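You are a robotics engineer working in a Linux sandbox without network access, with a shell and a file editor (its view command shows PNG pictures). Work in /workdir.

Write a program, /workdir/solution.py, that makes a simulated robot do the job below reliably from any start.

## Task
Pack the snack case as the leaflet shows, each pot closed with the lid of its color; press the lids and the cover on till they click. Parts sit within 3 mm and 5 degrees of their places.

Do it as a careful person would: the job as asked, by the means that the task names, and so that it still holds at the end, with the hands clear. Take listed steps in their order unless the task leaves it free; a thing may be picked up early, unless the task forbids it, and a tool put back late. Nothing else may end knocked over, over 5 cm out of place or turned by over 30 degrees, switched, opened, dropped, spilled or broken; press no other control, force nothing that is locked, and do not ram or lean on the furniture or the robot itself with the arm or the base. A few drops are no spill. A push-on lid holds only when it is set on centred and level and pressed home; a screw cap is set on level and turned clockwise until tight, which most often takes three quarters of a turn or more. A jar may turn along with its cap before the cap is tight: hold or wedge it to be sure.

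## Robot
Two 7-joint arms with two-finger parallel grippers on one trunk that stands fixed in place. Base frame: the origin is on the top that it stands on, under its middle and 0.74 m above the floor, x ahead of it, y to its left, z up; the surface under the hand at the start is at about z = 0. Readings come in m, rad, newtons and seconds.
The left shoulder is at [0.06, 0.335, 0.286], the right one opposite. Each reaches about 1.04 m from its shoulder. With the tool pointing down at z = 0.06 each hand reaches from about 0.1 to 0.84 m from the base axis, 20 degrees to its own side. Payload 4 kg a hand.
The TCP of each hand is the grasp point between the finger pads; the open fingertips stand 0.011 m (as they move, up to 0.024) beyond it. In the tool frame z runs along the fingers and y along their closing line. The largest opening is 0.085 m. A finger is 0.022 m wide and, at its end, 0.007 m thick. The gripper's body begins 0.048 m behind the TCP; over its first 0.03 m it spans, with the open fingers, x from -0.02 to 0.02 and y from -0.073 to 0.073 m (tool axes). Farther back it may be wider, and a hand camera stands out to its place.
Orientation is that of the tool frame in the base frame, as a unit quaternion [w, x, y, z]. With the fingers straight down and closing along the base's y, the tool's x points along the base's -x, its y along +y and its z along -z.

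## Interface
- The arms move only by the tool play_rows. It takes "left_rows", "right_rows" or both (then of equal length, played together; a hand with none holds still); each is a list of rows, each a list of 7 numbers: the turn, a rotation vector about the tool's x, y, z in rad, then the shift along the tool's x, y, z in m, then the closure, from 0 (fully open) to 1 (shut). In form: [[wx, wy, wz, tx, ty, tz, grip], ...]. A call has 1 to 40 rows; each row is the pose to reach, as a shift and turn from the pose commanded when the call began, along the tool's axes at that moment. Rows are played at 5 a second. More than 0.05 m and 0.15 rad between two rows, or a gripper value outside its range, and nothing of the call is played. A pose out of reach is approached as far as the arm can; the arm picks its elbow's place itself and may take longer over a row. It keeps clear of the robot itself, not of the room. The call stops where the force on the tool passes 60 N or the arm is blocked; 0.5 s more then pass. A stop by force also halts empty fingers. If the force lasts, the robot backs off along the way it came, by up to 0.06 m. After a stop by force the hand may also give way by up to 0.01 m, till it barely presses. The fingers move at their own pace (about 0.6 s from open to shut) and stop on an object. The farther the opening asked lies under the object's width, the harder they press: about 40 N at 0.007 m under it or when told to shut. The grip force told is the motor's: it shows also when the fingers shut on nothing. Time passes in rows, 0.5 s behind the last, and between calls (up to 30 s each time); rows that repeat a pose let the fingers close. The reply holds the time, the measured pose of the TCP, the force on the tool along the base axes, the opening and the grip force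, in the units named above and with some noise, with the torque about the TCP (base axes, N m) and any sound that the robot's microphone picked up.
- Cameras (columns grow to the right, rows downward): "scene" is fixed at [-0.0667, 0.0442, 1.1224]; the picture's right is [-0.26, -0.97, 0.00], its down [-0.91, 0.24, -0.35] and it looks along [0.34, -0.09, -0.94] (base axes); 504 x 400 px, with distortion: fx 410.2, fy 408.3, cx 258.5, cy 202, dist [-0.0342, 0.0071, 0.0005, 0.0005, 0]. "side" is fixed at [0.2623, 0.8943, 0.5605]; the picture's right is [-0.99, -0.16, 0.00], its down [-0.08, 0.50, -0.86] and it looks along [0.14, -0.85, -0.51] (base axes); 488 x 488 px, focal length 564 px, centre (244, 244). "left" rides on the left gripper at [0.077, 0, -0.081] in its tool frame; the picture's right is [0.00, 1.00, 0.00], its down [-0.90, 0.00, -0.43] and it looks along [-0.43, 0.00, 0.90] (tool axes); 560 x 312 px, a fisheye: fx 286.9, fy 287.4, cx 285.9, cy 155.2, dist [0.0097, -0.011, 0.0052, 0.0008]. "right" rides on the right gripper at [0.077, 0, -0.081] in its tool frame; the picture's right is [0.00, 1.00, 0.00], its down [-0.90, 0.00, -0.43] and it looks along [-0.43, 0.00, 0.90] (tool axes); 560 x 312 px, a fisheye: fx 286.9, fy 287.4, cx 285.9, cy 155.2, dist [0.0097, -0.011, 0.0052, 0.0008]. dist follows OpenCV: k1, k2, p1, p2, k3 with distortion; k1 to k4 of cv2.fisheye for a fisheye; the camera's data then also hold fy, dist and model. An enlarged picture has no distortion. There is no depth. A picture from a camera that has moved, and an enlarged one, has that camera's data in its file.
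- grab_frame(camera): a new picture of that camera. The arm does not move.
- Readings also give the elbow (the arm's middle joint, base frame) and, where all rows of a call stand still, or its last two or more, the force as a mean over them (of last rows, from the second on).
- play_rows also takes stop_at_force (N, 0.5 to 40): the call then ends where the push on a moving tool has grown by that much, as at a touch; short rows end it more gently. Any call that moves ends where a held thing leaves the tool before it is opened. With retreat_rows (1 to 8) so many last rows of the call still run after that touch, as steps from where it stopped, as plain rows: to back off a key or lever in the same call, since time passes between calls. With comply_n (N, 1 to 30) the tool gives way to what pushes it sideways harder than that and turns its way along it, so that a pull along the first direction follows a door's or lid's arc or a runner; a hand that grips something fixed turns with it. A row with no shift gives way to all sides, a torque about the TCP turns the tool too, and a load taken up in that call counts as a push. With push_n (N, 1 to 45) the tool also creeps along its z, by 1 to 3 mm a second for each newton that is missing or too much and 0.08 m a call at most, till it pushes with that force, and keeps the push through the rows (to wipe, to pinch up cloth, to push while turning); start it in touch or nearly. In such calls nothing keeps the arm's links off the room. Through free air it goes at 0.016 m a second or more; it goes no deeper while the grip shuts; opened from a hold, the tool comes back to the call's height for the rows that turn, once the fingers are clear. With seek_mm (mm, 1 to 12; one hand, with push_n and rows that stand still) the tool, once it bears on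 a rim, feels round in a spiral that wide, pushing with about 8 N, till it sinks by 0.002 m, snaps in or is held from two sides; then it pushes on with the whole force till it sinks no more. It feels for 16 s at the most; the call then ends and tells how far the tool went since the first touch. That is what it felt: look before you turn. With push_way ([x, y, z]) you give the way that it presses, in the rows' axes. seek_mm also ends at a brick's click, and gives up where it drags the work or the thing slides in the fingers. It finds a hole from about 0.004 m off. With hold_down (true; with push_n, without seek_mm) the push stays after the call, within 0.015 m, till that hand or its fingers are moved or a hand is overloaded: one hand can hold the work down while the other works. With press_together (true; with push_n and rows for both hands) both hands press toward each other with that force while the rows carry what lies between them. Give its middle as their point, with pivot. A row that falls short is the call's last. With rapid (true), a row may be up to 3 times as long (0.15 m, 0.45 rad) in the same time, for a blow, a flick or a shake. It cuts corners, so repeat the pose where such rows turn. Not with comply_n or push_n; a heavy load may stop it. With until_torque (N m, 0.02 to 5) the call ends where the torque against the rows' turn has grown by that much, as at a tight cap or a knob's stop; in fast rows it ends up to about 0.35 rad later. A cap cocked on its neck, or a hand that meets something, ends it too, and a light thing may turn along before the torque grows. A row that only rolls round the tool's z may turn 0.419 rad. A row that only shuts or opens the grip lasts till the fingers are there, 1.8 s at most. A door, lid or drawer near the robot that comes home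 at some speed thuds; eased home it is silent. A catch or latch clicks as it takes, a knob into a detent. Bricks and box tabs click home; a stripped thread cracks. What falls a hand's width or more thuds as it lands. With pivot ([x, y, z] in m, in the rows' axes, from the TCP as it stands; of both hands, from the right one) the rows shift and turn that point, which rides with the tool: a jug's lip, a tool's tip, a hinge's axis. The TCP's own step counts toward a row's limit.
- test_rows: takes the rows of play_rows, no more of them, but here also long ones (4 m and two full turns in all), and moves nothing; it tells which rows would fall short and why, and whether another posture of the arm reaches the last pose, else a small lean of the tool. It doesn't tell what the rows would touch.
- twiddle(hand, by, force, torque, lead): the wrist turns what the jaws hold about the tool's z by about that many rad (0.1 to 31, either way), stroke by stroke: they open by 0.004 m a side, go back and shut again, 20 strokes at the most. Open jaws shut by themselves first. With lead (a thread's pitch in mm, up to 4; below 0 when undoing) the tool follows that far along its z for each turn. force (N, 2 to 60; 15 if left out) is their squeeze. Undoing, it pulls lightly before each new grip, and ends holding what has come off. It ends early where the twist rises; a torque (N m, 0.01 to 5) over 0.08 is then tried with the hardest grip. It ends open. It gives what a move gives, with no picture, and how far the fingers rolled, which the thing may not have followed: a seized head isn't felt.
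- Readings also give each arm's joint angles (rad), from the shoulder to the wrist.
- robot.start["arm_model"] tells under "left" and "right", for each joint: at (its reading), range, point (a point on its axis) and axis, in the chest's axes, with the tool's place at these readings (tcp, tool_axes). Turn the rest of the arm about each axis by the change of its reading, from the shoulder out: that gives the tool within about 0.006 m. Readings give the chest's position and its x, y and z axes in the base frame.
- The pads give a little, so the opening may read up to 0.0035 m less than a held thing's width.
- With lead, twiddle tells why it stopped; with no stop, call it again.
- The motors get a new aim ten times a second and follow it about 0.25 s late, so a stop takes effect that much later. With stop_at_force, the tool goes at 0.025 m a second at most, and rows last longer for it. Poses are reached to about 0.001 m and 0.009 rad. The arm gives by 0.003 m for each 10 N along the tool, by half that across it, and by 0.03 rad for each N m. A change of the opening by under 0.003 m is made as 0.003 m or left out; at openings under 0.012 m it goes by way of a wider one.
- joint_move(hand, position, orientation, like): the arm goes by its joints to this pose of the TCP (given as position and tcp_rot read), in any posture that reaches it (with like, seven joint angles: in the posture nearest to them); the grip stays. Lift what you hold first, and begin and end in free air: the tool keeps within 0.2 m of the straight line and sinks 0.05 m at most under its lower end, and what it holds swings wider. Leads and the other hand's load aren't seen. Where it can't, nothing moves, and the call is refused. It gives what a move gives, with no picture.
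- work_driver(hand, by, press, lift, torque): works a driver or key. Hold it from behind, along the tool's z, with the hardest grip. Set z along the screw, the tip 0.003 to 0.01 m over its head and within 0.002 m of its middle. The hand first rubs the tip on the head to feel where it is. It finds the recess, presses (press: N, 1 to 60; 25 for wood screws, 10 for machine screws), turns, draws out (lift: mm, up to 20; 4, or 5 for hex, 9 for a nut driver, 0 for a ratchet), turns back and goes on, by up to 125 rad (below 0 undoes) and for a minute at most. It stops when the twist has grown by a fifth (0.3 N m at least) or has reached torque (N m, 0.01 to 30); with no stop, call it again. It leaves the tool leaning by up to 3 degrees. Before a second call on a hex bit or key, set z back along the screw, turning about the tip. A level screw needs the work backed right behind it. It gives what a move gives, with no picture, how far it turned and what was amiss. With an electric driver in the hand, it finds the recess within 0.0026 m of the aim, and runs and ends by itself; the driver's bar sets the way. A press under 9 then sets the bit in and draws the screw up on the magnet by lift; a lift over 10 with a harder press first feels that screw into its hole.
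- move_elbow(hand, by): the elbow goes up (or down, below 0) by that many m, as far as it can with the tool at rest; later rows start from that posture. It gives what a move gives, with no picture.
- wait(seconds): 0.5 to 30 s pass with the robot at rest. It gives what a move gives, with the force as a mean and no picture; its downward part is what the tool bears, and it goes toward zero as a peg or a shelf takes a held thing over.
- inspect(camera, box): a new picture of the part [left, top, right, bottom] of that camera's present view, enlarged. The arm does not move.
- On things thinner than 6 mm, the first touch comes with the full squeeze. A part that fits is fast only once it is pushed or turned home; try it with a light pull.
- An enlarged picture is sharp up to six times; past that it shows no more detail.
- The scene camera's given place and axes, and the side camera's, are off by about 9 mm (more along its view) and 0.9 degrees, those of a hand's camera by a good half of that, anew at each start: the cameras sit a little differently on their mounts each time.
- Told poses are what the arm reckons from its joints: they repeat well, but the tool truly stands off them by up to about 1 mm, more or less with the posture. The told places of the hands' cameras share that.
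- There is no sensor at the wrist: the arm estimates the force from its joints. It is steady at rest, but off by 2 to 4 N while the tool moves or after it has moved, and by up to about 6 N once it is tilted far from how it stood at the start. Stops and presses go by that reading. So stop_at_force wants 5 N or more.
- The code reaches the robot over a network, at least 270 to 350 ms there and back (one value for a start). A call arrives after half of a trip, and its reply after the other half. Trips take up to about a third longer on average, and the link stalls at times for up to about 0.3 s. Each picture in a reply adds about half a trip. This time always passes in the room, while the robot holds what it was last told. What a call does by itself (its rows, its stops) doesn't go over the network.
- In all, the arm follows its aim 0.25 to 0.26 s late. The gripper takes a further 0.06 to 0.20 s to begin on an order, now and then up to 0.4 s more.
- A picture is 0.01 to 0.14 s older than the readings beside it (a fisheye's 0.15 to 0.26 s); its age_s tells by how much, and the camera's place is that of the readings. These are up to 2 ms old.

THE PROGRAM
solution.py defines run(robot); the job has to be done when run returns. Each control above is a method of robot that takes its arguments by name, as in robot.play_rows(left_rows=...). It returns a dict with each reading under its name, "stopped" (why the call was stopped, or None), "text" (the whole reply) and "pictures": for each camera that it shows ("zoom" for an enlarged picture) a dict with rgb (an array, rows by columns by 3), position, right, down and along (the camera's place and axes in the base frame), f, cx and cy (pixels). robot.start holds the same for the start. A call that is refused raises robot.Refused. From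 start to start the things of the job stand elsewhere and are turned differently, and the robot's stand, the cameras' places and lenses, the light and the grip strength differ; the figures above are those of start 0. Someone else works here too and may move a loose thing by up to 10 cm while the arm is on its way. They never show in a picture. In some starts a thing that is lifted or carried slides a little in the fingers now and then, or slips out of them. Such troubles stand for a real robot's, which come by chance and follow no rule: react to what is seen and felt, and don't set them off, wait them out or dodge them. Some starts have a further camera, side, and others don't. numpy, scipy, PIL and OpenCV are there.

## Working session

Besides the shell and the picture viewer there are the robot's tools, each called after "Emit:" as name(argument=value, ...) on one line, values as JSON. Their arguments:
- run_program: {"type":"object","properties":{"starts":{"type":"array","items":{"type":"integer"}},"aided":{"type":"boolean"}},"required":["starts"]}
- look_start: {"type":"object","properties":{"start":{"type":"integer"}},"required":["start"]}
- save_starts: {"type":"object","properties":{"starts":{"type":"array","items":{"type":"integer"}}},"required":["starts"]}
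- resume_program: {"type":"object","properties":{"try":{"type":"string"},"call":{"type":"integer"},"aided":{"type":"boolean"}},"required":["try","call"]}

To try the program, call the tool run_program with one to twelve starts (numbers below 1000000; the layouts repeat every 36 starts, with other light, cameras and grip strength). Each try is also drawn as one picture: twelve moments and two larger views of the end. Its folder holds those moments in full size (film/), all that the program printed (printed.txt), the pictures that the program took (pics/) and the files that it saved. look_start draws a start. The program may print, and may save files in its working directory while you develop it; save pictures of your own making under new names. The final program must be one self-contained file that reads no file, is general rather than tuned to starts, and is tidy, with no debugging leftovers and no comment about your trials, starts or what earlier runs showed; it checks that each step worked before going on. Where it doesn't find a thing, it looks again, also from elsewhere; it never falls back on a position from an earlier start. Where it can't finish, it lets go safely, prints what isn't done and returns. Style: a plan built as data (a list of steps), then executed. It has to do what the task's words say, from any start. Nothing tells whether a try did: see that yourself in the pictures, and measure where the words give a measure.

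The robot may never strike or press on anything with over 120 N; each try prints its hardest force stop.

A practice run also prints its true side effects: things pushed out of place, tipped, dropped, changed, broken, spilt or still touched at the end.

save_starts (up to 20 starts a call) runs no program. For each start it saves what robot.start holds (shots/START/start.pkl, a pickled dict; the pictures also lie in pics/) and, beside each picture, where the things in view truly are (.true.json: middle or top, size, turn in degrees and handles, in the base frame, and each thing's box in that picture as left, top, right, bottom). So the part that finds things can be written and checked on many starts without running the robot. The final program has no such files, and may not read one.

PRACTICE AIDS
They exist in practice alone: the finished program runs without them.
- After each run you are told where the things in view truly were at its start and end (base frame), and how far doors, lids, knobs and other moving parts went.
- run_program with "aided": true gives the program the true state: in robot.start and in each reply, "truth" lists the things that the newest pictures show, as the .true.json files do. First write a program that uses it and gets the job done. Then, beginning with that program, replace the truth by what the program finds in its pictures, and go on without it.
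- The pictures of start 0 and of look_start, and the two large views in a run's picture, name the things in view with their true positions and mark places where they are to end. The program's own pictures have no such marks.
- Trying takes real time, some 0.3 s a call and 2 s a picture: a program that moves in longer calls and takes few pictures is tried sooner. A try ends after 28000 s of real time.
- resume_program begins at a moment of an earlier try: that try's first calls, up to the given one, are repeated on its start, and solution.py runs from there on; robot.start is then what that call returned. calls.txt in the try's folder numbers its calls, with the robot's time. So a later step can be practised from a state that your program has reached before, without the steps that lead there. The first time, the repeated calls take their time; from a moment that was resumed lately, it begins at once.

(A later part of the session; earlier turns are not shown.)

```bash
cd /workdir; cat src/a_base.py src/c_arm.py
```

```text
"""Pack the snack case as its leaflet shows.

The plan is a list of steps.  For each step a part is found by its colours, measured
by fitting its outline in the hand cameras, gripped, measured again in the fingers,
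set into its seat by feel, and checked in a last picture.

Poses are 4 x 4 matrices in the base frame.  A thing's origin is the middle of its
underside, with x along its long side.  Lengths are in metres, angles in radians.
"""
import contextlib
import functools
import itertools
import math
from dataclasses import dataclass

import cv2
import numpy as np
from scipy import linalg, ndimage
from scipy.spatial.transform import Rotation

# ---------------------------------------------------------------------------------
# The things and the plan
# ---------------------------------------------------------------------------------


@dataclass(frozen=True)
class Thing:
    name: str
    kind: str
    size: tuple
    colour: str
    rounding: float = 0.0   # of its edges


CASE = Thing("snack case", "case", (0.246, 0.166, 0.056), "teal", 0.001)
TRAYS = [Thing("snack tray", "tray", (0.28, 0.28, 0.012), "white", 0.002),
         Thing("divider tray", "tray", (0.28, 0.32, 0.012), "white", 0.002)]
RACK = Thing("rack", "rack", (0.14, 0.11, 0.025), "brown")
LEAFLET = Thing("leaflet", "leaflet", (0.42, 0.153, 0.265), "white")
COVER = Thing("cover", "cover", (0.253, 0.173, 0.030), "teal", 0.003)
LONG_DIVIDER = Thing("long divider", "divider", (0.238, 0.003, 0.042), "orange")
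SHORT_DIVIDERS = [Thing(f"{order} short divider", "divider", (0.158, 0.003, 0.042), "orange")
                  for order in ("first", "second")]
POTS = {colour: Thing(f"{colour} pot", "pot", (0.042, 0.042, 0.036), colour)
        for colour in ("blue", "yellow", "red")}
LIDS = {colour: Thing(f"{colour} lid", "lid", (0.049, 0.049, 0.011), colour) for colour in POTS}
OAT_BITE = Thing("oat bite pack", "pack", (0.054, 0.030, 0.020), "brown", 0.0025)
CRACKERS = Thing("cracker pack", "pack", (0.046, 0.042, 0.030), "green", 0.0025)
RAISINS = Thing("raisin box", "pack", (0.050, 0.036, 0.022), "purple", 0.0006)
DIVIDERS = [LONG_DIVIDER, *SHORT_DIVIDERS]
SMALL_THINGS = [*POTS.values(), *LIDS.values(), OAT_BITE, CRACKERS, RAISINS]

WALL = 0.003
FLOOR = 0.006        # inside of the case
TRAY_FLOOR = 0.005
RACK_FLOOR = 0.009
CELL = 0.08         # from one short divider to the other
COLUMN, ROW = 0.0804, 0.0404    # from the middle of the case to the middles of the cells
LID_SEAT = 0.029     # underside of a closed lid over the underside of its pot
COVER_SEAT = 0.048   # underside of the closed cover over the underside of the case
LOOSE = 0.002        # a lid or the cover lies this much higher before it clicks
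HANDLE = (0.060, 0.016, 0.018)


@dataclass(frozen=True)
class Step:
    """Put a thing on its support: x runs to the robot's right, y away from the label."""
    thing: Thing
    support: Thing
    seat: tuple
    turn: float = 0.0
    clicks: bool = False


PLAN = [
    Step(LONG_DIVIDER, CASE, (0, 0, FLOOR)),
    Step(SHORT_DIVIDERS[0], CASE, (-CELL / 2, 0, FLOOR), math.pi / 2),
    Step(SHORT_DIVIDERS[1], CASE, (CELL / 2, 0, FLOOR), math.pi / 2),
    Step(POTS["blue"], CASE, (COLUMN, ROW, FLOOR)),
    Step(POTS["yellow"], CASE, (0, -ROW, FLOOR)),
    Step(POTS["red"], CASE, (-COLUMN, ROW, FLOOR)),
    Step(LIDS["blue"], POTS["blue"], (0, 0, LID_SEAT), clicks=True),
    Step(LIDS["yellow"], POTS["yellow"], (0, 0, LID_SEAT), clicks=True),
    Step(LIDS["red"], POTS["red"], (0, 0, LID_SEAT), clicks=True),
    Step(OAT_BITE, CASE, (COLUMN, -ROW, FLOOR)),
    Step(CRACKERS, CASE, (0, ROW, FLOOR)),
    Step(RAISINS, CASE, (-COLUMN, -ROW, FLOOR)),
    Step(COVER, CASE, (0, 0, COVER_SEAT), clicks=True),
]


class Setback(Exception):
    """A move or a check went wrong; the step may be tried again."""


# ---------------------------------------------------------------------------------
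# Poses
# ---------------------------------------------------------------------------------

UP = np.array([0.0, 0.0, 1.0])


def pose(position=(0, 0, 0), turn=(0, 0, 0)):
    """A pose from a position and a rotation vector."""
    matrix = np.eye(4)
    matrix[:3, :3] = cv2.Rodrigues(np.asarray(turn, float))[0]
    matrix[:3, 3] = position
    return matrix


def upright(position, yaw=0.0):
    return pose(position, (0, 0, yaw))


def tool_pose(position, yaw=0.0, lean=0.0):
    """Fingers down, the camera trailing the heading `yaw`; a lean over 0 raises the camera."""
    return upright(position, yaw) @ pose(turn=(0, math.pi + lean, 0))


def tool_angles(tool):
    """The yaw and lean of a tool pose."""
    return math.atan2(-tool[0, 1], tool[1, 1]), math.atan2(tool[2, 0], -tool[2, 2])


def shifted(matrix, shift):
    return pose(shift) @ matrix


def inverse(matrix):
    return np.linalg.inv(matrix)


def apply(matrix, points):
    """Points moved by a pose, or by each of a stack of poses."""
    return np.asarray(points) @ np.swapaxes(matrix[..., :3, :3], -1, -2) + matrix[..., None, :3, 3]


def yaw_of(matrix):
    return math.atan2(matrix[1, 0], matrix[0, 0])


def tilt_of(matrix):
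    return math.acos(np.clip(matrix[2, 2], -1, 1))


def is_upright(matrix):
    return tilt_of(matrix) < 0.01


def turn_of(matrix):
    return Rotation.from_matrix(matrix[:3, :3]).as_rotvec()


def wrap(angle, period=2 * math.pi):
    return (angle + period / 2) % period - period / 2


def distance(one, other):
    """The level distance between two poses."""
    return float(np.linalg.norm(one[:2, 3] - other[:2, 3]))


def same_pose(one, other, shift, turn):
    between = inverse(one) @ other
    return np.linalg.norm(between[:3, 3]) < shift and np.linalg.norm(turn_of(between)) < turn


def turn_between(one, other):
    """The shortest turn from one unit vector to another."""
    return unit(np.cross(one, other)) * math.acos(np.clip(np.dot(one, other), -1, 1))


def turned(matrix, turn, pivot):
    """A pose turned about a point, both given in its own frame."""
    return matrix @ pose(pivot, turn) @ pose(-np.asarray(pivot))


def unit(vectors):
    return vectors / np.maximum(np.linalg.norm(vectors, axis=-1, keepdims=True), 1e-12)


# ---------------------------------------------------------------------------------
# Clearance and reach
# ---------------------------------------------------------------------------------

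FULL_OPENING = 0.085
PAD_HALF_WIDTH = 0.011
UPPER_ARM, FOREARM, WRIST_TO_TCP = 0.4208, 0.3143, 0.3095
SHOULDERS = {"left": np.array([0.06, 0.335, 0.286]), "right": np.array([0.06, -0.335, 0.286])}


def prism(x=0.0, y=0.0, half=(0.0, 0.0), radius=0.0, top=0.0, slope=0.0):
    """An upright solid with rounded corners; its top may rise along its y."""
    return [x, y, 0.0, *half, radius, top, slope]


# The post in the middle, and the feet of the arms with the margin that the robot keeps from them.
ROBOT_SOLIDS = [prism(radius=0.045, top=0.05), prism(-0.008, 0, (0.082, 0.020), 0.004, 0.106),
                prism(-0.06, 0, (0.06, 0.0), 0.018, 0.33),
                *(prism(*shoulder[:2], radius=0.068, top=0.35) for shoulder in SHOULDERS.values())]
SIDE_WALL = prism(0, -1.2, (2.0, 0.5), top=2.0)


def box_around(thing, where):
    """One prism that holds a tilted thing."""
    longest = max(where[:2, :3].T * np.array(thing.size)[:, None], key=np.linalg.norm)
    level = upright(middle_of(thing, where), math.atan2(*longest[::-1]))
    half = corners_of(thing, inverse(level) @ where).max(0)
    return np.array([[*level[:2, 3], yaw_of(level), *half[:2], 0, level[2, 3] + half[2], 0]])


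def solids_of(thing, where):
    """The prisms that a thing fills, in the base frame."""
    if not is_upright(where):
        return box_around(thing, where)
    half_x, half_y, height = thing.size[0] / 2, thing.size[1] / 2, thing.size[2]
    if thing.kind == "leaflet":
        solids = [prism(0, 0.02, (half_x + 0.01, half_y + 0.025), top=height / 2 + 0.065, slope=height / half_y / 2),
                  prism(0, half_y + 0.54, (2.0, 0.5), top=2.0)]     # the wall behind it
    elif thing.kind == "cover":
        solids = [prism(half=(half_x, half_y), top=height - HANDLE[2]),
                  prism(half=(HANDLE[0] / 2, HANDLE[1] / 2), top=height)]
    elif is_round(thing):
        solids = [prism(radius=half_x, top=height)]
    else:
        solids = [prism(*middle[:2], half[:2], top=height) for middle, half in parts_of(thing)]
    solids = np.array(solids)
    level = upright(where[:3, 3], yaw_of(where))
    solids[:, :2] = apply(level, solids[:, :3])[:, :2]
    solids[:, 2] = yaw_of(where)
    solids[:, 6] += where[2, 3]
    return solids


def gaps_between(balls, tools, solids):
    """For each solid and each tool pose, the least gap to the tool's balls (x, y, z, radius)."""
    points = apply(np.asarray(tools), balls[:, :3])
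    gaps = np.ones((len(solids), len(points)))
    low, high = points.min((0, 1)) - 0.08, points.max((0, 1)) + 0.08
    for index, (x, y, yaw, half_x, half_y, radius, top, slope) in enumerate(solids):
        span = math.hypot(half_x, half_y) + radius
        if not (low[0] - span < x < high[0] + span and low[1] - span < y < high[1] + span):
            continue
        dx, dy = points[..., 0] - x, points[..., 1] - y
        along = dx * math.cos(yaw) + dy * math.sin(yaw)
        across = dy * math.cos(yaw) - dx * math.sin(yaw)
        out_x, out_y = np.abs(along) - half_x, np.abs(across) - half_y
        beside = (np.hypot(np.maximum(out_x, 0), np.maximum(out_y, 0))
                  + np.minimum(np.maximum(out_x, out_y), 0) - radius)
        above = (points[..., 2] - top - slope * across) / math.hypot(1, slope)
        gap = np.maximum(beside, above) if slope else np.where(
            (beside > 0) & (above > 0), np.hypot(beside, above), np.maximum(beside, above))
        gaps[index] = (gap - balls[:, 3]).min(-1)
    return gaps


def clearance(balls, tools, solids):
    return gaps_between(balls, tools, solids).min(0)


def tip_reach(opening):
    """How far the fingertips stand beyond the TCP; they swing on a four-bar linkage."""
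    return math.sqrt(0.0575 ** 2 - (0.037 - (FULL_OPENING - opening) / 2) ** 2) - 0.033


def hand_balls(opening):
    """Balls (x, y, z, radius in the tool frame) that trace the outside of a hand."""
    inner, tip = opening / 2, tip_reach(opening)
    finger = [(inner + 0.002, tip - 0.002, 0.009), (inner + 0.005, tip - 0.002, 0.009),
              (inner + 0.005, tip - 0.012, 0.009), (inner + 0.005, tip - 0.024, 0.009),
              (inner + 0.005, tip - 0.035, 0.009), (inner + 0.011, tip - 0.009, 0.005),
              (inner + 0.011, tip - 0.022, 0.005), (inner + 0.011, tip - 0.035, 0.005)]
    finger += [(inner + out, tip - 0.033 - out / 2, 0.012) for out in np.arange(0.014, 0.03, 0.003)]
    finger += [(y, z, 0.011) for y, z in np.linspace((inner + 0.03, tip - 0.052), (0.066, -0.072), 5)]
    balls = [(along * x, side * y, z, 0.002)
             for y, z, x in finger for side in (-1, 1) for along in (-1, -0.5, 0, 0.5, 1)]
    balls += [(0, side * 0.018, z, 0.022) for side in (-1, 0, 1) for z in (-0.068, -0.085)]
    balls += [(0, 0, -z, 0.044) for z in np.arange(0.125, 0.3, 0.035)] + [(0, 0, -WRIST_TO_TCP, 0.06)]
    balls += [(-0.042, 0, -0.09, 0.022), (-0.042, 0, -0.11, 0.022), (0.078, 0, -0.095, 0.026)]
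    balls += [(0.058, y, -0.15, 0.028) for y in (-0.025, 0, 0.025)]
    return np.array(balls)


def load_balls(thing, grip):
    """Balls that trace a thing held with the pose `grip` in the tool frame."""
    counts = [max(2, round(side / 0.015)) for side in thing.size[:2]]
    grid = itertools.product(*[np.linspace(-side / 2, side / 2, count)
                               for side, count in zip(thing.size, counts)], (0, thing.size[2]))
    points = apply(grip, np.array(list(grid)))
    return np.c_[points, np.full(len(points), 0.002)]


def posture(hand, tools):
    """The reach to spare, and the twist of the camera from facing the elbow, with the elbow up."""
    tools = np.asarray(tools)
    pointing = tools[:, :3, 2]
    wrist = tools[:, :3, 3] - WRIST_TO_TCP * pointing - SHOULDERS[hand]
    span = np.linalg.norm(wrist, axis=1)
    line = unit(wrist)
    ahead = (UPPER_ARM ** 2 - FOREARM ** 2 + span ** 2) / (2 * span)
    rise = np.sqrt(np.maximum(UPPER_ARM ** 2 - ahead ** 2, 0))
    elbow = ahead[:, None] * line + rise[:, None] * unit(UP - line[:, 2:] * line)
    forearm = unit(wrist - elbow)
    aligned = np.sum(forearm * pointing, axis=1)
    back = unit(aligned[:, None] * pointing - forearm)
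    twist = np.arctan2(np.sum(back * tools[:, :3, 1], axis=1), np.sum(back * tools[:, :3, 0], axis=1))
    bend = np.arccos(np.clip(aligned, -1, 1))
    outward = -np.sum(back[:, :2] * unit(wrist[:, :2]), axis=1)
    elbow_out = np.sum(elbow[:, :2] * unit(wrist[:, :2]), axis=1)
    x, y, _ = (wrist + SHOULDERS[hand]).T
    off_the_post = np.maximum(x - 0.01, y * np.sign(SHOULDERS[hand][1]))
    spare = np.min([span - 0.248, 0.728 - span, np.linalg.norm(wrist[:, :2], axis=1) - 0.12, off_the_post,
                    elbow_out - 0.03, (bend - 0.25) / 4, (2.0 - bend) / 4, outward / 4], axis=0)
    return spare, twist % (2 * math.pi)


# ---------------------------------------------------------------------------------
# Moving the arms
# ---------------------------------------------------------------------------------

DEAD_TWIST = 0.12    # the last joint's ends lie this near to a twist of 0 and of a full turn
TRAVEL_GAP, LEAFLET_GAP = 0.008, 0.025
RESTS = {"left": (0.25, 0.68, 0.25), "right": (0.27, -0.57, 0.25)}
ZOOM_BOX = [146, 0, 426, 280]


class Arm:
    """One arm: its readings, and checked moves of its tool."""

    def __init__(self, robot, hand):
        self.robot, self.hand = robot, hand
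        self.reply = robot.start
        self.aim = self.tool
        self.opening = min(self.width, FULL_OPENING)
        self.load = None
        self.grip = None            # the load's pose in the tool frame
        self.span = None            # the load's width between the fingers
        self.clicks = 0
        self.camera = inverse(self.tool) @ camera_pose(robot.start["pictures"][hand])
        self.mount = np.eye(4)      # how far the camera sits off its told place
        self.gains = np.ones(3)
        self.side = np.sign(SHOULDERS[hand][1])
        self.rest = tool_pose(RESTS[hand], -self.side * math.pi / 2)

    def read(self, name):
        return self.reply[f"{self.hand}_{name}"]

    @property
    def tool(self):
        w, x, y, z = self.read("tcp_rot")
        return pose(self.read("position"), Rotation.from_quat([x, y, z, w]).as_rotvec())

    @property
    def width(self):
        return self.read("grip_width")

    @property
    def twist(self):
        """The twist as `posture` has it, on the turn that the last joint is on."""
        joint = self.read("joint angles")[6]
        rough = math.pi - self.side * joint
        return rough + wrap(posture(self.hand, [self.tool])[1][0] - rough)

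    @property
    def held(self):
        """Where the load is."""
        return self.tool @ self.grip

    def holds(self):
        """Whether the load still keeps the fingers apart."""
        return self.opening + 0.001 < self.width < self.span + 0.003

    def picture(self, zoom=False):
        """A picture from the hand's camera, its place made to agree with the tool's reading."""
        if zoom:
            picture = self.robot.inspect(camera=self.hand, box=ZOOM_BOX)["pictures"]["zoom"]
        else:
            picture = self.robot.grab_frame(camera=self.hand)["pictures"][self.hand]
        told = camera_pose(picture) @ inverse(self.camera)
        return {**picture, "position": picture["position"] + (self.tool - told)[:3, 3]}

    def look(self, zoom=False):
        return View(self.picture(zoom), self.mount, self.gains, finger_blocks(self.tool, self.width))

    def blocks(self):
        """What the hand hides from the other one's camera."""
        return finger_blocks(self.tool, self.width) + body_blocks(self.tool)

    def solids(self):
        """The room that the other arm has to leave to this hand, its forearm and its load."""
        tcp, camera, wrist = apply(self.tool, [(0, 0, 0), self.camera[:3, 3], (0, 0, -WRIST_TO_TCP)])
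        spots = [(tcp, 0.085), (camera, 0.055)]
        spots += [(spot, 0.08) for spot in np.linspace(wrist, self.read("elbow"), 4)[:3]]
        solids = [prism(*spot[:2], radius=radius, top=1.0) for spot, radius in spots]
        return solids if self.load is None else np.vstack([solids, solids_of(self.load, self.held)])

    def rows(self, tools):
        """Tool poses as rows, with the turn running on past half a circle."""
        closure = float(np.clip(1 - self.opening / FULL_OPENING, 0, 1))
        rows, last = [], np.zeros(3)
        for relative in inverse(self.aim) @ np.asarray(tools):
            turn = turn_of(relative)
            last = min(turn, turn - 2 * math.pi * unit(turn), key=lambda way: np.linalg.norm(way - last))
            rows.append([*last.tolist(), *relative[:3, 3].tolist(), closure])
        return {f"{self.hand}_rows": rows}

    def play(self, tools, **options):
        """Play tool poses as rows, 40 to a call; tells whether all of them were played."""
        for first in range(0, len(tools), 40):
            part = tools[first:first + 40]
            self.reply = self.robot.play_rows(**self.rows(part), **options)
            self.aim = self.tool
            self.clicks += "snap" in self.reply["text"]
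            if self.reply["stopped"] or "out of reach" in self.reply["text"]:
                return False
            error = inverse(self.tool) @ part[-1]
            if np.linalg.norm(error[:3, 3]) < 0.002 and "push_n" not in options:
                self.aim = self.tool @ pose(error[:3, 3] / 2, turn_of(error) / 2)
        return True

    def can_follow(self, path):
        """Ask the robot whether it could follow a path from where it is."""
        rows = paced([self.tool, *path], 0.06, 0.35)
        picks = np.unique(np.linspace(0, len(rows) - 1, 40).round().astype(int))
        try:
            reply = self.robot.test_rows(**self.rows([rows[index] for index in picks]))
        except self.robot.Refused:
            return False
        return "fall short" not in reply["text"]

    def routes(self, goal, solids):
        """Clear paths in reach, swinging about the shoulder; the plainest first."""
        start, twist, balls = self.tool, self.twist, self.balls()
        (yaw, lean), (goal_yaw, goal_lean) = tool_angles(start), tool_angles(goal)
        end_twist = posture(self.hand, [goal])[1][0]
        heading = [math.atan2(*(apply(end, [[0, 0, -WRIST_TO_TCP]])[0] - SHOULDERS[self.hand])[1::-1])
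                   for end in (start, goal)]
        rough = end_twist - twist + heading[1] - heading[0]
        turn = rough + wrap(goal_yaw - yaw - rough)
        shares = np.linspace(0, 1, 21)
        shoulder = SHOULDERS[self.hand] * (1, 1, 0)
        spokes = [complex(*(end[:2, 3] - shoulder[:2])) for end in (start, goal)]
        arc = np.interp(shares, (0, 1), np.abs(spokes)) * np.exp(1j * np.interp(shares, (0, 1), np.angle(spokes)))
        aside = 1j * np.exp(1j * np.angle(spokes[1] - spokes[0])) * np.sin(math.pi * shares)
        top = max(start[2, 3], goal[2, 3])
        shapes = sorted(itertools.product((0, 0.05, 0.11, 0.18), (0, 0.06, -0.06, 0.13, -0.13, 0.22, -0.22)),
                        key=lambda shape: 2 * shape[0] + abs(shape[1]))
        needs = np.minimum(np.where(solids[:, -1], LEAFLET_GAP, TRAVEL_GAP),
                           gaps_between(balls, [start, goal], solids).min(1) - 0.001)
        least = min(0.0, posture(self.hand, [start])[0][0] - 0.002)
        timings = np.clip([shares, 2 * shares - 1, 2 * shares], 0, 1)     # turning on the way, late or early
        for timing, (lift, bulge), level in itertools.product(timings, shapes, (False, True)):
            if lift and not level:
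                continue
            track = arc + bulge * aside
            heights = np.interp(shares, (0, 1), [top + lift if level else end[2, 3] for end in (start, goal)])
            path = [tool_pose(shoulder + place, yaw + share * turn, lean + share * (goal_lean - lean))
                    for share, place in zip(timing, np.c_[track.real, track.imag, heights])] + [goal]
            spare, twists = posture(self.hand, [start, *path])
            twists = np.unwrap(twists)
            twists += twist - twists[0]
            inside = max(math.pi - DEAD_TWIST, abs(twist - math.pi) + 0.1)
            if (spare.min() >= least and np.abs(twists - math.pi).max() <= inside
                    and np.all(gaps_between(balls, path, solids).min(1) >= needs)):
                yield path

    def balls(self):
        balls = hand_balls(max(self.opening, self.width))
        return balls if self.load is None else np.vstack([balls, load_balls(self.load, self.grip)])

    def route(self, goal, solids, then=()):
        """A path to the goal that the robot confirms, with the poses `then` after it; or None."""
        for path in itertools.islice(self.routes(goal, solids), 4):
            if self.can_follow([*path, *then]):
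                return path
        return None

    def follow(self, path):
        step, turn = (0.045, 0.14) if self.load is None else (0.03, 0.12)
        if not self.play(paced([self.tool, *path], step, turn, eased=True) + [path[-1]]):
            raise Setback(f"the {self.hand} arm was held up on its way")

    def travel(self, goal, solids):
        path = self.route(goal, solids)
        if path is None:
            raise Setback(f"the {self.hand} arm has no clear way")
        self.follow(path)

    def glide(self, goal, step=0.02, **options):
        """Go straight to the goal; tells whether the tool got there."""
        return self.play(paced([self.tool, goal], step, 0.1), **options)

    def settle(self, goal):
        """Take up what the joints left of the way to the goal."""
        for _ in range(3):
            if same_pose(self.tool, goal, 0.0004, 0.004):
                break
            self.play(paced([self.tool, goal], 0.01, 0.05) + [goal])

    def set_opening(self, opening):
        self.opening = opening
        self.play([self.tool] * 2)

    def clasp(self, thing, grip):
        """Close the fingers on a thing, and open them again unless they hold it; tells whether they do."""
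        opening = self.opening
        self.load, self.grip = thing, flattened(thing, grip)
        self.span = width_in(thing, self.grip)
        self.set_opening(max(0, self.span - (CARTON_SQUEEZE if thing is RAISINS else STYLES[thing.kind].squeeze)))
        if not self.holds():
            self.load = None
            self.set_opening(opening)
        return self.load is not None

    def release(self, gap):
        self.load = None
        self.set_opening(self.span + 2 * gap)


def paced(path, step, turn, eased=False):
    """Rows along a path that lie at most `step` and `turn` apart."""
    path = np.asarray(path)
    turns = Rotation.from_matrix(np.swapaxes(path[:-1, :3, :3], 1, 2) @ path[1:, :3, :3]).as_rotvec()
    shifts = np.diff(path[:, :3, 3], axis=0)
    efforts = np.maximum(np.linalg.norm(shifts, axis=1) / step, np.linalg.norm(turns, axis=1) / turn)
    marks = np.r_[0, np.cumsum(efforts + 1e-9)]
    paces = np.ones(math.ceil(marks[-1]))
    if eased:
        paces = np.r_[0.3, 0.7, paces[1:], 0.7, 0.3]
    rows = []
    for mark in np.cumsum(paces) / paces.sum() * marks[-1]:
        leg = min(np.searchsorted(marks, mark) - 1, len(shifts) - 1)
        share = (mark - marks[leg]) / (marks[leg + 1] - marks[leg])
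        rows.append(shifted(path[leg] @ pose(turn=turns[leg] * share), shifts[leg] * share))
    return rows
```

```bash
cd /workdir; cat src/d_grasp.py src/e_scene.py
```

```text
# ---------------------------------------------------------------------------------
# Choosing a grip
# ---------------------------------------------------------------------------------

HOVER = 0.075        # a hand looks at a thing from this far over its grip
LEANS = np.radians(np.arange(-35, 50, 5))
SIGHT_LINE = np.linspace((0.027, 0, -0.055, 0), (0.077, 0, -0.081 - HOVER, 0), 8)    # to the hovering camera
AWKWARD = 6.0        # a grasp that costs more serves only to set a thing aside


@dataclass(frozen=True)
class Style:
    """How a kind of thing is handled."""
    depths: dict        # heights of the fingertips over its underside, each with a cost
    gaps: tuple         # open on each side of it: to take it; to leave it, or where room is short
    squeeze: float      # opening asked under its width
    lean_cost: float
    carry: float        # height of its underside on the way
    clear: float        # this far over its seat, it touches nothing
    watched: bool = False   # the other hand's camera has to see it in the fingers


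STYLES = {
    "divider": Style({0.018: 0, 0.022: 0.4}, (0.008, 0.005), 0.008, 1.0, 0.095, 0.056, watched=True),
    "pot": Style({0.012: 0, 0.015: 0.4, 0.018: 0.8, 0.022: 1.2}, (0.004, 0.002), 0.008, 4.0, 0.074, 0.006),
    "lid": Style({0.0015: 0, 0.0077: 2.0}, (0.004, 0.002), 0.008, 8.0, 0.095, 0.012),
    "pack": Style({0.004: 0, 0.007: 0.4, 0.010: 0.8, 0.013: 1.2, 0.016: 1.6}, (0.004, 0.002), 0.0055, 4.0, 0.074, 0.006),
    "cover": Style({0.014: 0}, (0.008, 0.005), 0.008, 8.0, 0.090, 0.015, watched=True),
}
CARTON_SQUEEZE = 0.0045     # the raisin box is stiff, but a harder grip dents it


@dataclass
class Grasp:
    hand: str
    grip: np.ndarray    # the thing's pose in the tool frame
    seat: np.ndarray    # the pose that the thing is to be brought to; None to set it aside
    cost: float


def grip_width(thing):
    return HANDLE[1] if thing.kind == "cover" else thing.size[1]


def grip_middle(thing):
    return UP * (thing.size[2] - HANDLE[2] / 2 if thing.kind == "cover" else thing.size[2] / 2)


def width_in(thing, grip):
    """A thing's width along the line on which the fingers close."""
    across = np.abs(grip[1, :3])
    if is_round(thing):
        return math.hypot(*across[:2]) * thing.size[0] + across[2] * thing.size[2]
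    return across @ (HANDLE if thing.kind == "cover" else thing.size)


def flattened(thing, grip):
    """A thing's pose in the tool frame once the pads have turned it flat between them."""
    across = grip[1, :3]
    flat = unit(across * ((1, 1, 0) if is_round(thing) else np.abs(across) == np.abs(across).max()))
    return turned(grip, turn_between(flat, across), grip_middle(thing))


def can_stand(grip):
    """Whether the hand can lean far enough to set its load down upright."""
    return tilt_of(grip) > math.pi - 0.8


def grip_shapes(thing):
    """The ways to hold an upright thing: its poses in the tool frame, each with a cost."""
    style, width = STYLES[thing.kind], grip_width(thing)
    yaws = np.arange(24) * math.pi / 12 if is_round(thing) else (0, math.pi)
    shifts = {0.0: 0.0}
    if thing.kind == "divider":
        shifts = {shift: 15 * abs(shift) for shift in np.arange(-6, 7) * 0.01}
    for yaw, lean, shift, depth in itertools.product(yaws, LEANS, shifts, style.depths):
        overlap = thing.size[2] - depth
        if overlap < 0.007 and (abs(lean) > 0.2 or thing.kind != "lid"):
            continue
        low_corner = (math.copysign(PAD_HALF_WIDTH, -lean) if lean else 0, 0, tip_reach(width))
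        bite = min(PAD_HALF_WIDTH * math.cos(lean), 0.3 * overlap / max(abs(math.tan(lean)), 1e-9))
        corner_x = math.copysign(bite, lean) if lean else 0
        tool = upright((shift, 0, depth), yaw) @ tool_pose((corner_x, 0, 0), 0, lean) @ pose(-np.array(low_corner))
        yield inverse(tool), style.lean_cost * abs(lean) + 0.5 * (lean < 0) + shifts[shift] + style.depths[depth]


def rough_grips(thing, where):
    """The ways to hold a thing however it lies, from above and by its middle; a divider nearer to an end."""
    headings = np.arctan2(where[1, :3], where[0, :3])
    yaws = headings[2] + np.arange(24) * math.pi / 12 if is_round(thing) else np.add.outer(
        headings, np.arange(4) * math.pi / 2).ravel()
    shifts = (-0.06, -0.03, 0.03, 0.06) if thing.kind == "divider" else (0,)
    low = max(corners_of(thing, where)[:, 2].min(), 0) + 0.001 * (thing.kind != "divider")
    for yaw, lean, shift, depth in itertools.product(yaws, LEANS, shifts, (0.006, 0.002)):
        middle = apply(where, [grip_middle(thing) + (shift, 0, 0)])[0]
        depth = min(depth, (middle[2] - low - PAD_HALF_WIDTH * abs(math.sin(lean))) / math.cos(lean))
        grip = inverse(tool_pose(middle, yaw, lean)) @ where
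        flat = flattened(thing, grip)
        askew = np.linalg.norm(turn_of(inverse(grip) @ flat))
        if askew < (0.3 if is_round(thing) else 0.8) and width_in(thing, grip) < 0.066 and depth > -0.002:
            turning = math.pi - tilt_of(flat) if can_stand(flat) else 1.5 + 20 * (0.06 - abs(shift)) * bool(shift)
            yield (shifted(grip, UP * (tip_reach(width_in(thing, flat)) - depth)),
                   6 * askew + 3 * abs(lean) + 2 * turning - 200 * depth)


def ease(hand, tools, balls, solids):
    """What it costs a hand to work at these poses; infinite where it cannot."""
    tools = np.asarray(tools)
    spare, twist = posture(hand, tools)
    spare = np.minimum(spare, posture(hand, shifted(tools, UP * HOVER))[0])
    from_end = math.pi - np.abs(twist - math.pi)
    costs = np.full(len(tools), np.inf)
    able = (spare > 0.003) & (from_end > DEAD_TWIST + 0.08)
    if able.any():
        gap = clearance(balls, tools[able], solids)
        body_gap = clearance(balls, tools[able], ROBOT_SOLIDS)
        sight_gap = clearance(SIGHT_LINE, tools[able], ROBOT_SOLIDS[:3])
        cost = (400 * np.maximum(0.004 - gap, 0) + 20 * np.maximum(0.02 - gap, 0)
                + 60 * np.maximum(0.025 - body_gap, 0) + 30 * np.maximum(0.025 - spare[able], 0)
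                + 100 * np.maximum(0.025 - sight_gap, 0) + np.maximum(0.7 - from_end[able], 0))
        costs[able] = np.where((gap > 0.0005) & (body_gap > 0.003), cost, np.inf)
    return costs


def leaving_balls(thing):
    return hand_balls(grip_width(thing) + 2 * STYLES[thing.kind].gaps[1])


def with_seats(hand, thing, grips, costs, seats, solids):
    """Grips as grasps, each with the seat that is easiest for it, if there are seats."""
    grips, costs = grips[np.isfinite(costs)], costs[np.isfinite(costs)]
    if not (seats and len(grips)):
        return [Grasp(hand, grip, None, cost) for grip, cost in zip(grips, costs)]
    totals = costs + np.array([ease(hand, seat @ inverse(grips), leaving_balls(thing), solids) for seat in seats])
    return [Grasp(hand, grip, seats[best], cost)
            for grip, best, cost in zip(grips, totals.argmin(0), totals.min(0)) if np.isfinite(cost)]


def grasps(thing, where, seats, solids, gap):
    """All ways for either hand to bring a thing to one of the seats, or just to take it; the best first."""
    shapes = [*(grip_shapes(thing) if is_upright(where) else ()), *(() if seats else rough_grips(thing, where))]
    widths = [math.ceil(width_in(thing, grip) / 0.001 - 0.01) * 0.001 for grip, _ in shapes]
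    found = []
    for hand, width in itertools.product(SHOULDERS, set(widths)):
        grips, costs = map(np.array, zip(*itertools.compress(shapes, np.equal(widths, width))))
        taking = np.vstack([hand_balls(width + 2 * gap), hand_balls(width + 0.001)])
        costs = costs + ease(hand, where @ inverse(grips), taking, solids)
        found += with_seats(hand, thing, grips, costs, seats, solids)
    return sorted(found, key=lambda grasp: grasp.cost)


def equal_seats(thing, seat):
    """The poses that count as a seat; a pack's print has to face as the leaflet shows."""
    count = 24 if is_round(thing) else 1 if thing.kind == "pack" else 2
    return [seat @ upright((0, 0, 0), 2 * math.pi * index / count) for index in range(count)]


# ---------------------------------------------------------------------------------
# From hand to hand
# ---------------------------------------------------------------------------------

MEETING = np.array([0.36, 0.0, 0.27])
BACK = pose((0, 0, -0.09))      # from where a hand comes straight in
PASSING_GAP = 0.006


def station(arm, tool):
    """The pose with the fingers down, beside the meeting place, from which a hand swings to a tool pose."""
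    swing = pose(MEETING + (0, arm.side * 0.22, 0), turn_between(tool[:3, 2], -UP))
    return swing @ shifted(tool, -tool[:3, 3])


def receiving_grasps(giver, taker, seats, solids):
    """The grasps on a hand's load that keep the other hand clear of it, the best first."""
    thing = giver.load
    grips, costs = map(np.array, zip(*grip_shapes(thing)))
    balls = hand_balls(grip_width(thing) + 2 * PASSING_GAP)
    gaps = np.ones(len(grips))
    for where, half in [*finger_blocks(np.eye(4), giver.span + PASSING_GAP), *body_blocks(np.eye(4))]:
        for back in (0, 0.015, 0.035):
            points = apply(inverse(where) @ giver.grip @ inverse(grips), balls[:, :3] - UP * back)
            beyond = np.linalg.norm(np.maximum(np.abs(points) - half, 0), axis=-1)
            gaps = np.minimum(gaps, (beyond - balls[:, 3]).min(1))
    costs = np.where(gaps > 0.0005, costs + 400 * np.maximum(0.008 - gaps, 0), np.inf)
    return sorted(with_seats(taker.hand, thing, grips, costs, seats, solids), key=lambda grasp: grasp.cost)


def meetings(giver, taker, between, solids):
    """The giver's tool poses at which the hands face each other, the taker's tool being at `between` from it."""
    facing = pose(turn=turn_between(unit(UP - between[:3, 2]), (0, -giver.side, 0)))
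    tools = np.array([pose(MEETING, (0, spin, 0)) @ facing for spin in np.arange(24) * math.pi / 12])
    costs = 4 * tools[:, 2, 2]
    for arm, poses in ((giver, tools), (taker, tools @ between)):
        costs += ease(arm.hand, poses, arm.balls(), solids) + 0.2 * np.abs(posture(arm.hand, poses)[1] - math.pi)
    return [tools[index] for index in np.argsort(costs) if np.isfinite(costs[index])]


# ---------------------------------------------------------------------------------
# Knowing where things are
# ---------------------------------------------------------------------------------

LOOKOUTS = [(0.36, 0.58), (0.43, 0.35), (0.38, 0.10)]     # of the left hand; the right one's are mirrored
SEARCH_SPOTS = [(x, side * y) for x, y in ((0.4, 0.0), (0.2, 0.15), (0.4, 0.3), (0.15, 0.45), (0.6, 0.4), (0.35, 0.6))
                for side in (1, -1)]
SEEN, FOUND, SURE = 0.18, 0.24, 0.31    # least scores of a thing: where it is expected, elsewhere, lying anyhow
SOLID = prism(radius=2.0, top=0.08)     # stands for all low things that are not found yet


class Scene:
    """The two arms, and where their cameras have seen the things."""

    def __init__(self, robot):
        self.arms = [Arm(robot, hand) for hand in SHOULDERS]
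        self.world = {}
        self.missing = {}   # things that are gone, with the places where they were last

    def other(self, arm):
        return self.arms[arm is self.arms[0]]

    def solids(self, *but):
        return np.vstack([solids_of(thing, where) for thing, where in self.world.items() if thing not in but]
                         or [SOLID])

    def obstacles(self, arm):
        """All that an arm has to keep clear of on its way."""
        return np.vstack([self.solids(), ROBOT_SOLIDS, SIDE_WALL, self.other(arm).solids()])

    def contents(self):
        """The things in and on the case, with their poses in its frame."""
        case = self.world[CASE]
        return {thing: inverse(case) @ where for thing, where in self.world.items()
                if thing.kind in STYLES and outside(CASE, case, where[None, :3, 3])[0] < 0}

    def move_case(self, where):
        self.world.update({thing: where @ place for thing, place in self.contents().items()})
        self.world[CASE] = where

    def park(self, arm):
        """Bring an arm out of the way; the other one goes first if it bars the way."""
        if distance(arm.tool, arm.rest) > 0.02:
            other = self.other(arm)
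            if not other.load and not arm.route(arm.rest, self.obstacles(arm)):
                other.travel(other.rest, self.obstacles(other))
            arm.travel(arm.rest, self.obstacles(arm))

    def doubt(self, thing):
        """Have a thing looked for anew before the work goes on."""
        self.missing[thing] = self.world[thing] if thing is CASE else self.world.pop(thing)

    def lose(self, thing):
        self.doubt(thing)
        raise Setback(f"the {thing.name} is not where it was")

    def go_to_best(self, arm, tools, costs, above=0.0):
        """Bring a hand to, or over, the easiest of some tool poses; returns that pose or None."""
        solids = self.obstacles(arm)
        costs = costs + ease(arm.hand, tools, hand_balls(max(arm.opening, arm.width)), solids)
        for tool in tools[np.argsort(costs)[:min(8, np.isfinite(costs).sum())]]:
            path = arm.route(shifted(tool, UP * above), solids, then=[tool])
            if path:
                arm.follow(path)
                return tool
        return None

    def aim_camera(self, arm, target, span, lean, cost_of):
        """Bring a hand's camera to look at a point from about `span` away; tells whether it got there."""
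        sight = unit(arm.camera[:3, 2] - 0.1 * arm.camera[:3, 1])
        ways = np.array(list(itertools.product(np.arange(24) * math.pi / 12, np.arange(-3, 4) * 0.15, (1, 1.2))))
        tools = np.array([tool_pose(target, yaw, lean + off) @ pose(-arm.camera[:3, 3] - farther * span * sight)
                          for yaw, off, farther in ways])
        costs = np.linalg.norm(tools[:, :3, 3] - SHOULDERS[arm.hand], axis=1) + 2 * np.abs(ways[:, 1]) + ways[:, 2]
        if not arm.load:
            arm.opening = FULL_OPENING
        return self.go_to_best(arm, tools, 2 * costs + [cost_of(tool) for tool in tools]) is not None

    def look_over(self, spot, span=0.3, lean=-0.05, shun=()):
        """A view on a place by the hand on its side, from none of the headings to shun; or None."""
        def cost_of(tool):
            return sum(4 * math.exp(-(wrap(tool_angles(tool)[0] - heading) / 0.8) ** 2) for heading in shun)

        for arm in self.arms[::1 if spot[1] > 0 else -1]:
            self.park(self.other(arm))
            if self.aim_camera(arm, (*spot[:2], 0.02), span, lean, cost_of):
                return arm.look()
        return None

    def survey(self):
        """Look the table over with both hands, calibrate their cameras and find all things."""
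        self.park(self.arms[1])
        views = []
        for arm in self.arms:
            views += self.calibrated(arm, self.sweep(arm))
            self.park(arm)
        self.move_case(fit(CASE, views, self.world[CASE], (0.004, 0.004, 0, 0, 0, 0.02)).where)
        self.find_leaflet(views)
        for thing in DIVIDERS:
            self.find(thing, views)
        middle = np.mean([self.world[divider][:2, 3] for divider in DIVIDERS], axis=0)
        self.world[RACK] = upright((*middle, 0), yaw_of(self.world[LONG_DIVIDER]))
        self.spot(TRAYS[1], views, np.linalg.norm(MAP[..., :2] - middle, axis=-1) < 0.14)
        self.spot(TRAYS[0], views)
        for thing in [COVER, *SMALL_THINGS]:
            self.find(thing, views)

    def sweep(self, arm):
        """Views of a hand's side of the table."""
        shots = []
        for x, y in LOOKOUTS:
            arm.travel(tool_pose((x, arm.side * y, 0.27), -arm.side * math.pi / 2), self.obstacles(arm))
            shots.append((arm.picture(), finger_blocks(arm.tool, arm.width)))
        arm.gains = white_balance([picture for picture, _ in shots])
        return [View(picture, arm.mount, arm.gains, blocks) for picture, blocks in shots]

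    def calibrated(self, arm, views):
        """The views and four more around the case, with the camera's true seat worked out from them."""
        if CASE not in self.world:
            if not self.spot(CASE, views, least=0.05):
                self.search(CASE, SEARCH_SPOTS, views)
            self.find_leaflet(views)
        middle = self.world[CASE][:3, 3]
        heading = math.atan2(*(middle - SHOULDERS[arm.hand])[1::-1])
        tools = [tool_pose(middle + 0.14 * UP, heading + (quarter + 0.5) * math.pi / 2) for quarter in range(4)]
        for index in np.argsort(posture(arm.hand, tools)[1])[::-1 if arm.twist > math.pi else 1]:
            path = arm.route(tools[index], self.obstacles(arm))
            if path:
                arm.follow(path)
                views = [*views, arm.look()]
        arm.mount, self.world[CASE] = calibrate(views, self.world[CASE])
        if fit(CASE, views, self.world[CASE], (0.001, 0.001, 0, 0, 0, 0)).score < 2 * FOUND:
            raise Setback(f"the {arm.hand} camera's views of the case do not agree")
        return views

    def find_leaflet(self, views):
        """The leaflet stands behind the case and faces the robot."""
        blocks = blocks_in(self.world, LEAFLET)
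        where = upright(self.world[CASE][:3, 3] + (0.26, 0, 0), -math.pi / 2)
        for spread in (0.06, 0.015):
            where = fit(LEAFLET, views, where, (spread, spread, 0, 0, 0, spread), blocks).where
        self.world[LEAFLET] = where

    def spot(self, thing, views, area=True, least=FOUND):
        """Note the place of an upright thing if the views show it; of a loose part, two of them have to."""
        moved_along = self.contents() if thing is CASE and CASE in self.world else ()
        others = {other: where for other, where in self.world.items() if other not in moved_along}
        found = [one.where for one in candidates(thing, views, others, area) if one.score > least and one.points > 30]
        if found and thing.kind in STYLES:
            found *= sum(view.share_of(thing, found[0], blocks_in(others, thing)) > 0.6 for view in views) > 1
        if found and thing is CASE and CASE in self.world:
            self.move_case(found[0])
        elif found:
            self.world[thing] = found[0]
        return bool(found)

    def find(self, thing, views):
        """Find a thing that has not been touched; where the views leave a doubt, look again."""
        if not self.spot(thing, views):
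            likeliest = [sighting.where[:2, 3] for sighting in candidates(thing, views, self.world)[:1]]
            self.search(thing, likeliest + SEARCH_SPOTS, views)

    def has_room(self, thing, where):
        """Whether a thing can lie at a pose without being sunk in the table or in something else."""
        core = np.array([[*middle_of(thing, where), min(thing.size) / 2 - 0.004]])
        if thing is COVER and tilt_of(where) > 0.5:
            return False
        return core[0, 2] > core[0, 3] and clearance(core, [np.eye(4)], self.solids(thing))[0] > 0

    def views_around(self, thing, where):
        """Views on a place from three sides; on a divider not from its ends."""
        views, headings = [], [yaw_of(where), yaw_of(where) + math.pi] if thing.kind == "divider" else []
        for _ in range(3):
            view = self.look_over(where[:3, 3], 0.3 if thing is CASE else 0.22, shun=headings)
            if view:
                views.append(view)
                headings.append(math.atan2(*(where[:3, 3] - view.eye)[1::-1]))
        return views

    def make_out(self, thing, views, near, expected):
        """The pose in which the views show a thing near a place, or None; most likely it stands upright."""
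        area = np.linalg.norm(MAP[..., :2] - near[:2, 3], axis=-1) < 0.13
        hints = candidates(thing, views, self.world, area)[:2]
        groups = [[]] if hints else []
        if thing in self.missing:
            groups += [[patch.where] for patch in colour_spots(thing, views, self.world, area)[:3]]
        if expected:
            groups.append([shifted(near, (x, y, 0)) for x, y in itertools.product((0, -0.025, 0.025), repeat=2)])
        best = Sighting(None, SURE, 0)
        for spots in groups:
            gaps = gaps_between(np.zeros((1, 4)), spots or [near], self.solids()).min(1)
            heights = np.arange(0.005, min(self.solids()[gaps < thing.size[0] / 2, 6].max(initial=0.006), 0.06), 0.02)
            sighting = lying_anyhow(thing, views, self.world, spots, heights, hints)
            if sighting.score > best.score and self.has_room(thing, sighting.where):
                best = sighting
                if best.score > SURE * (1.15 if is_upright(best.where) else 1.5):
                    break
        return best.where

    def examine(self, thing, where, expected):
        """Look closely at a place, and note how a thing lies there; tells whether it does."""
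        for _ in range(2):
            views = self.views_around(thing, where)
            if thing is CASE or len(views) < 2:
                return self.spot(thing, views)
            self.measure_case(views[0], needed=False)
            looked_at, where = where, self.make_out(thing, views, where, expected)
            if where is None:
                return False
            if distance(where, looked_at) < 0.05:
                break
        self.world[thing] = where
        return True

    def search(self, thing, spots, views=()):
        """Look at one spot after the other, and examine the patches of a thing's colour, till it is found."""
        examined = []
        for spot in spots:
            views = [*views, *filter(None, [self.look_over(np.array(spot))])]
            if thing not in self.missing and self.spot(thing, views):
                return
            others = {other: where for other, where in self.world.items() if other is not thing}
            for patch in colour_spots(thing, views, others, True)[:3]:
                if all(distance(patch.where, other) > 0.05 for other in examined):
                    examined.append(patch.where)
                    if self.examine(thing, patch.where, expected=False):
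                        return
        raise Setback(f"the {thing.name} is nowhere to be seen")

    def find_missing(self):
        for thing, last in list(self.missing.items()):
            if not self.examine(thing, last, expected=True):
                self.search(thing, [last[:2, 3], *sorted(SEARCH_SPOTS, key=lambda spot: math.dist(spot, last[:2, 3]))])
            del self.missing[thing]

    def free_places(self, near):
        """Places on the table or the snack tray with room around them, the nearest first."""
        spots = MAP[::6, ::6].reshape(-1, 3)
        spots = spots[(np.abs(spots[:, 0] - 0.4) < 0.13) & (np.abs(spots[:, 1]) < 0.6)]
        room = clearance(np.zeros((1, 4)), [pose(spot) for spot in spots], self.solids())
        for thing in self.world.keys() & (CASE, TRAYS[1]):
            room = np.minimum(room, outside(thing, self.world[thing], spots))
        costs = np.linalg.norm(spots - near, axis=1) + 30 * np.maximum(0.07 - room, 0)
        return [spot + UP * floor_at(self.world, spot) for spot in spots[np.argsort(costs)[:40]]]

    def sight(self, thing, view, reach, blocks=(), turning=1.0):
        """Fit a thing near its known pose."""
        where = self.world[thing]
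        turn = 0 if is_round(thing) and is_upright(where) else turning * min(0.3, 2 * reach / thing.size[0])
        return refit(thing, view, where, (reach, reach, 0, 0, 0, turn), [*blocks_in(self.world, thing), *blocks])

    def measure(self, thing, view, reach):
        """Renew the pose of a thing that has to be in view."""
        sighting = self.sight(thing, view, reach, turning=0.2 if thing is COVER and reach < 0.01 else 1.0)
        if sighting.score < SEEN:
            self.lose(thing)
        self.world[thing] = sighting.where

    def sight_case(self, view, blocks=(), height_spread=0.0):
        """Where a view shows the case, going also by the dividers in it; or None."""
        riders = [(thing, place) for thing, place in self.contents().items() if thing.kind == "divider"]
        sighting = refit(CASE, view, self.world[CASE], (0.012, 0.012, height_spread, 0, 0, 0.06),
                         [*blocks_in(self.world), *blocks], riders=riders)
        return sighting.where if sighting.score > FOUND and sighting.points > 50 else None

    def measure_case(self, view, blocks=(), needed=True):
        where = self.sight_case(view, blocks)
        if where is not None:
            self.move_case(where)
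        elif needed:
            self.lose(CASE)
```

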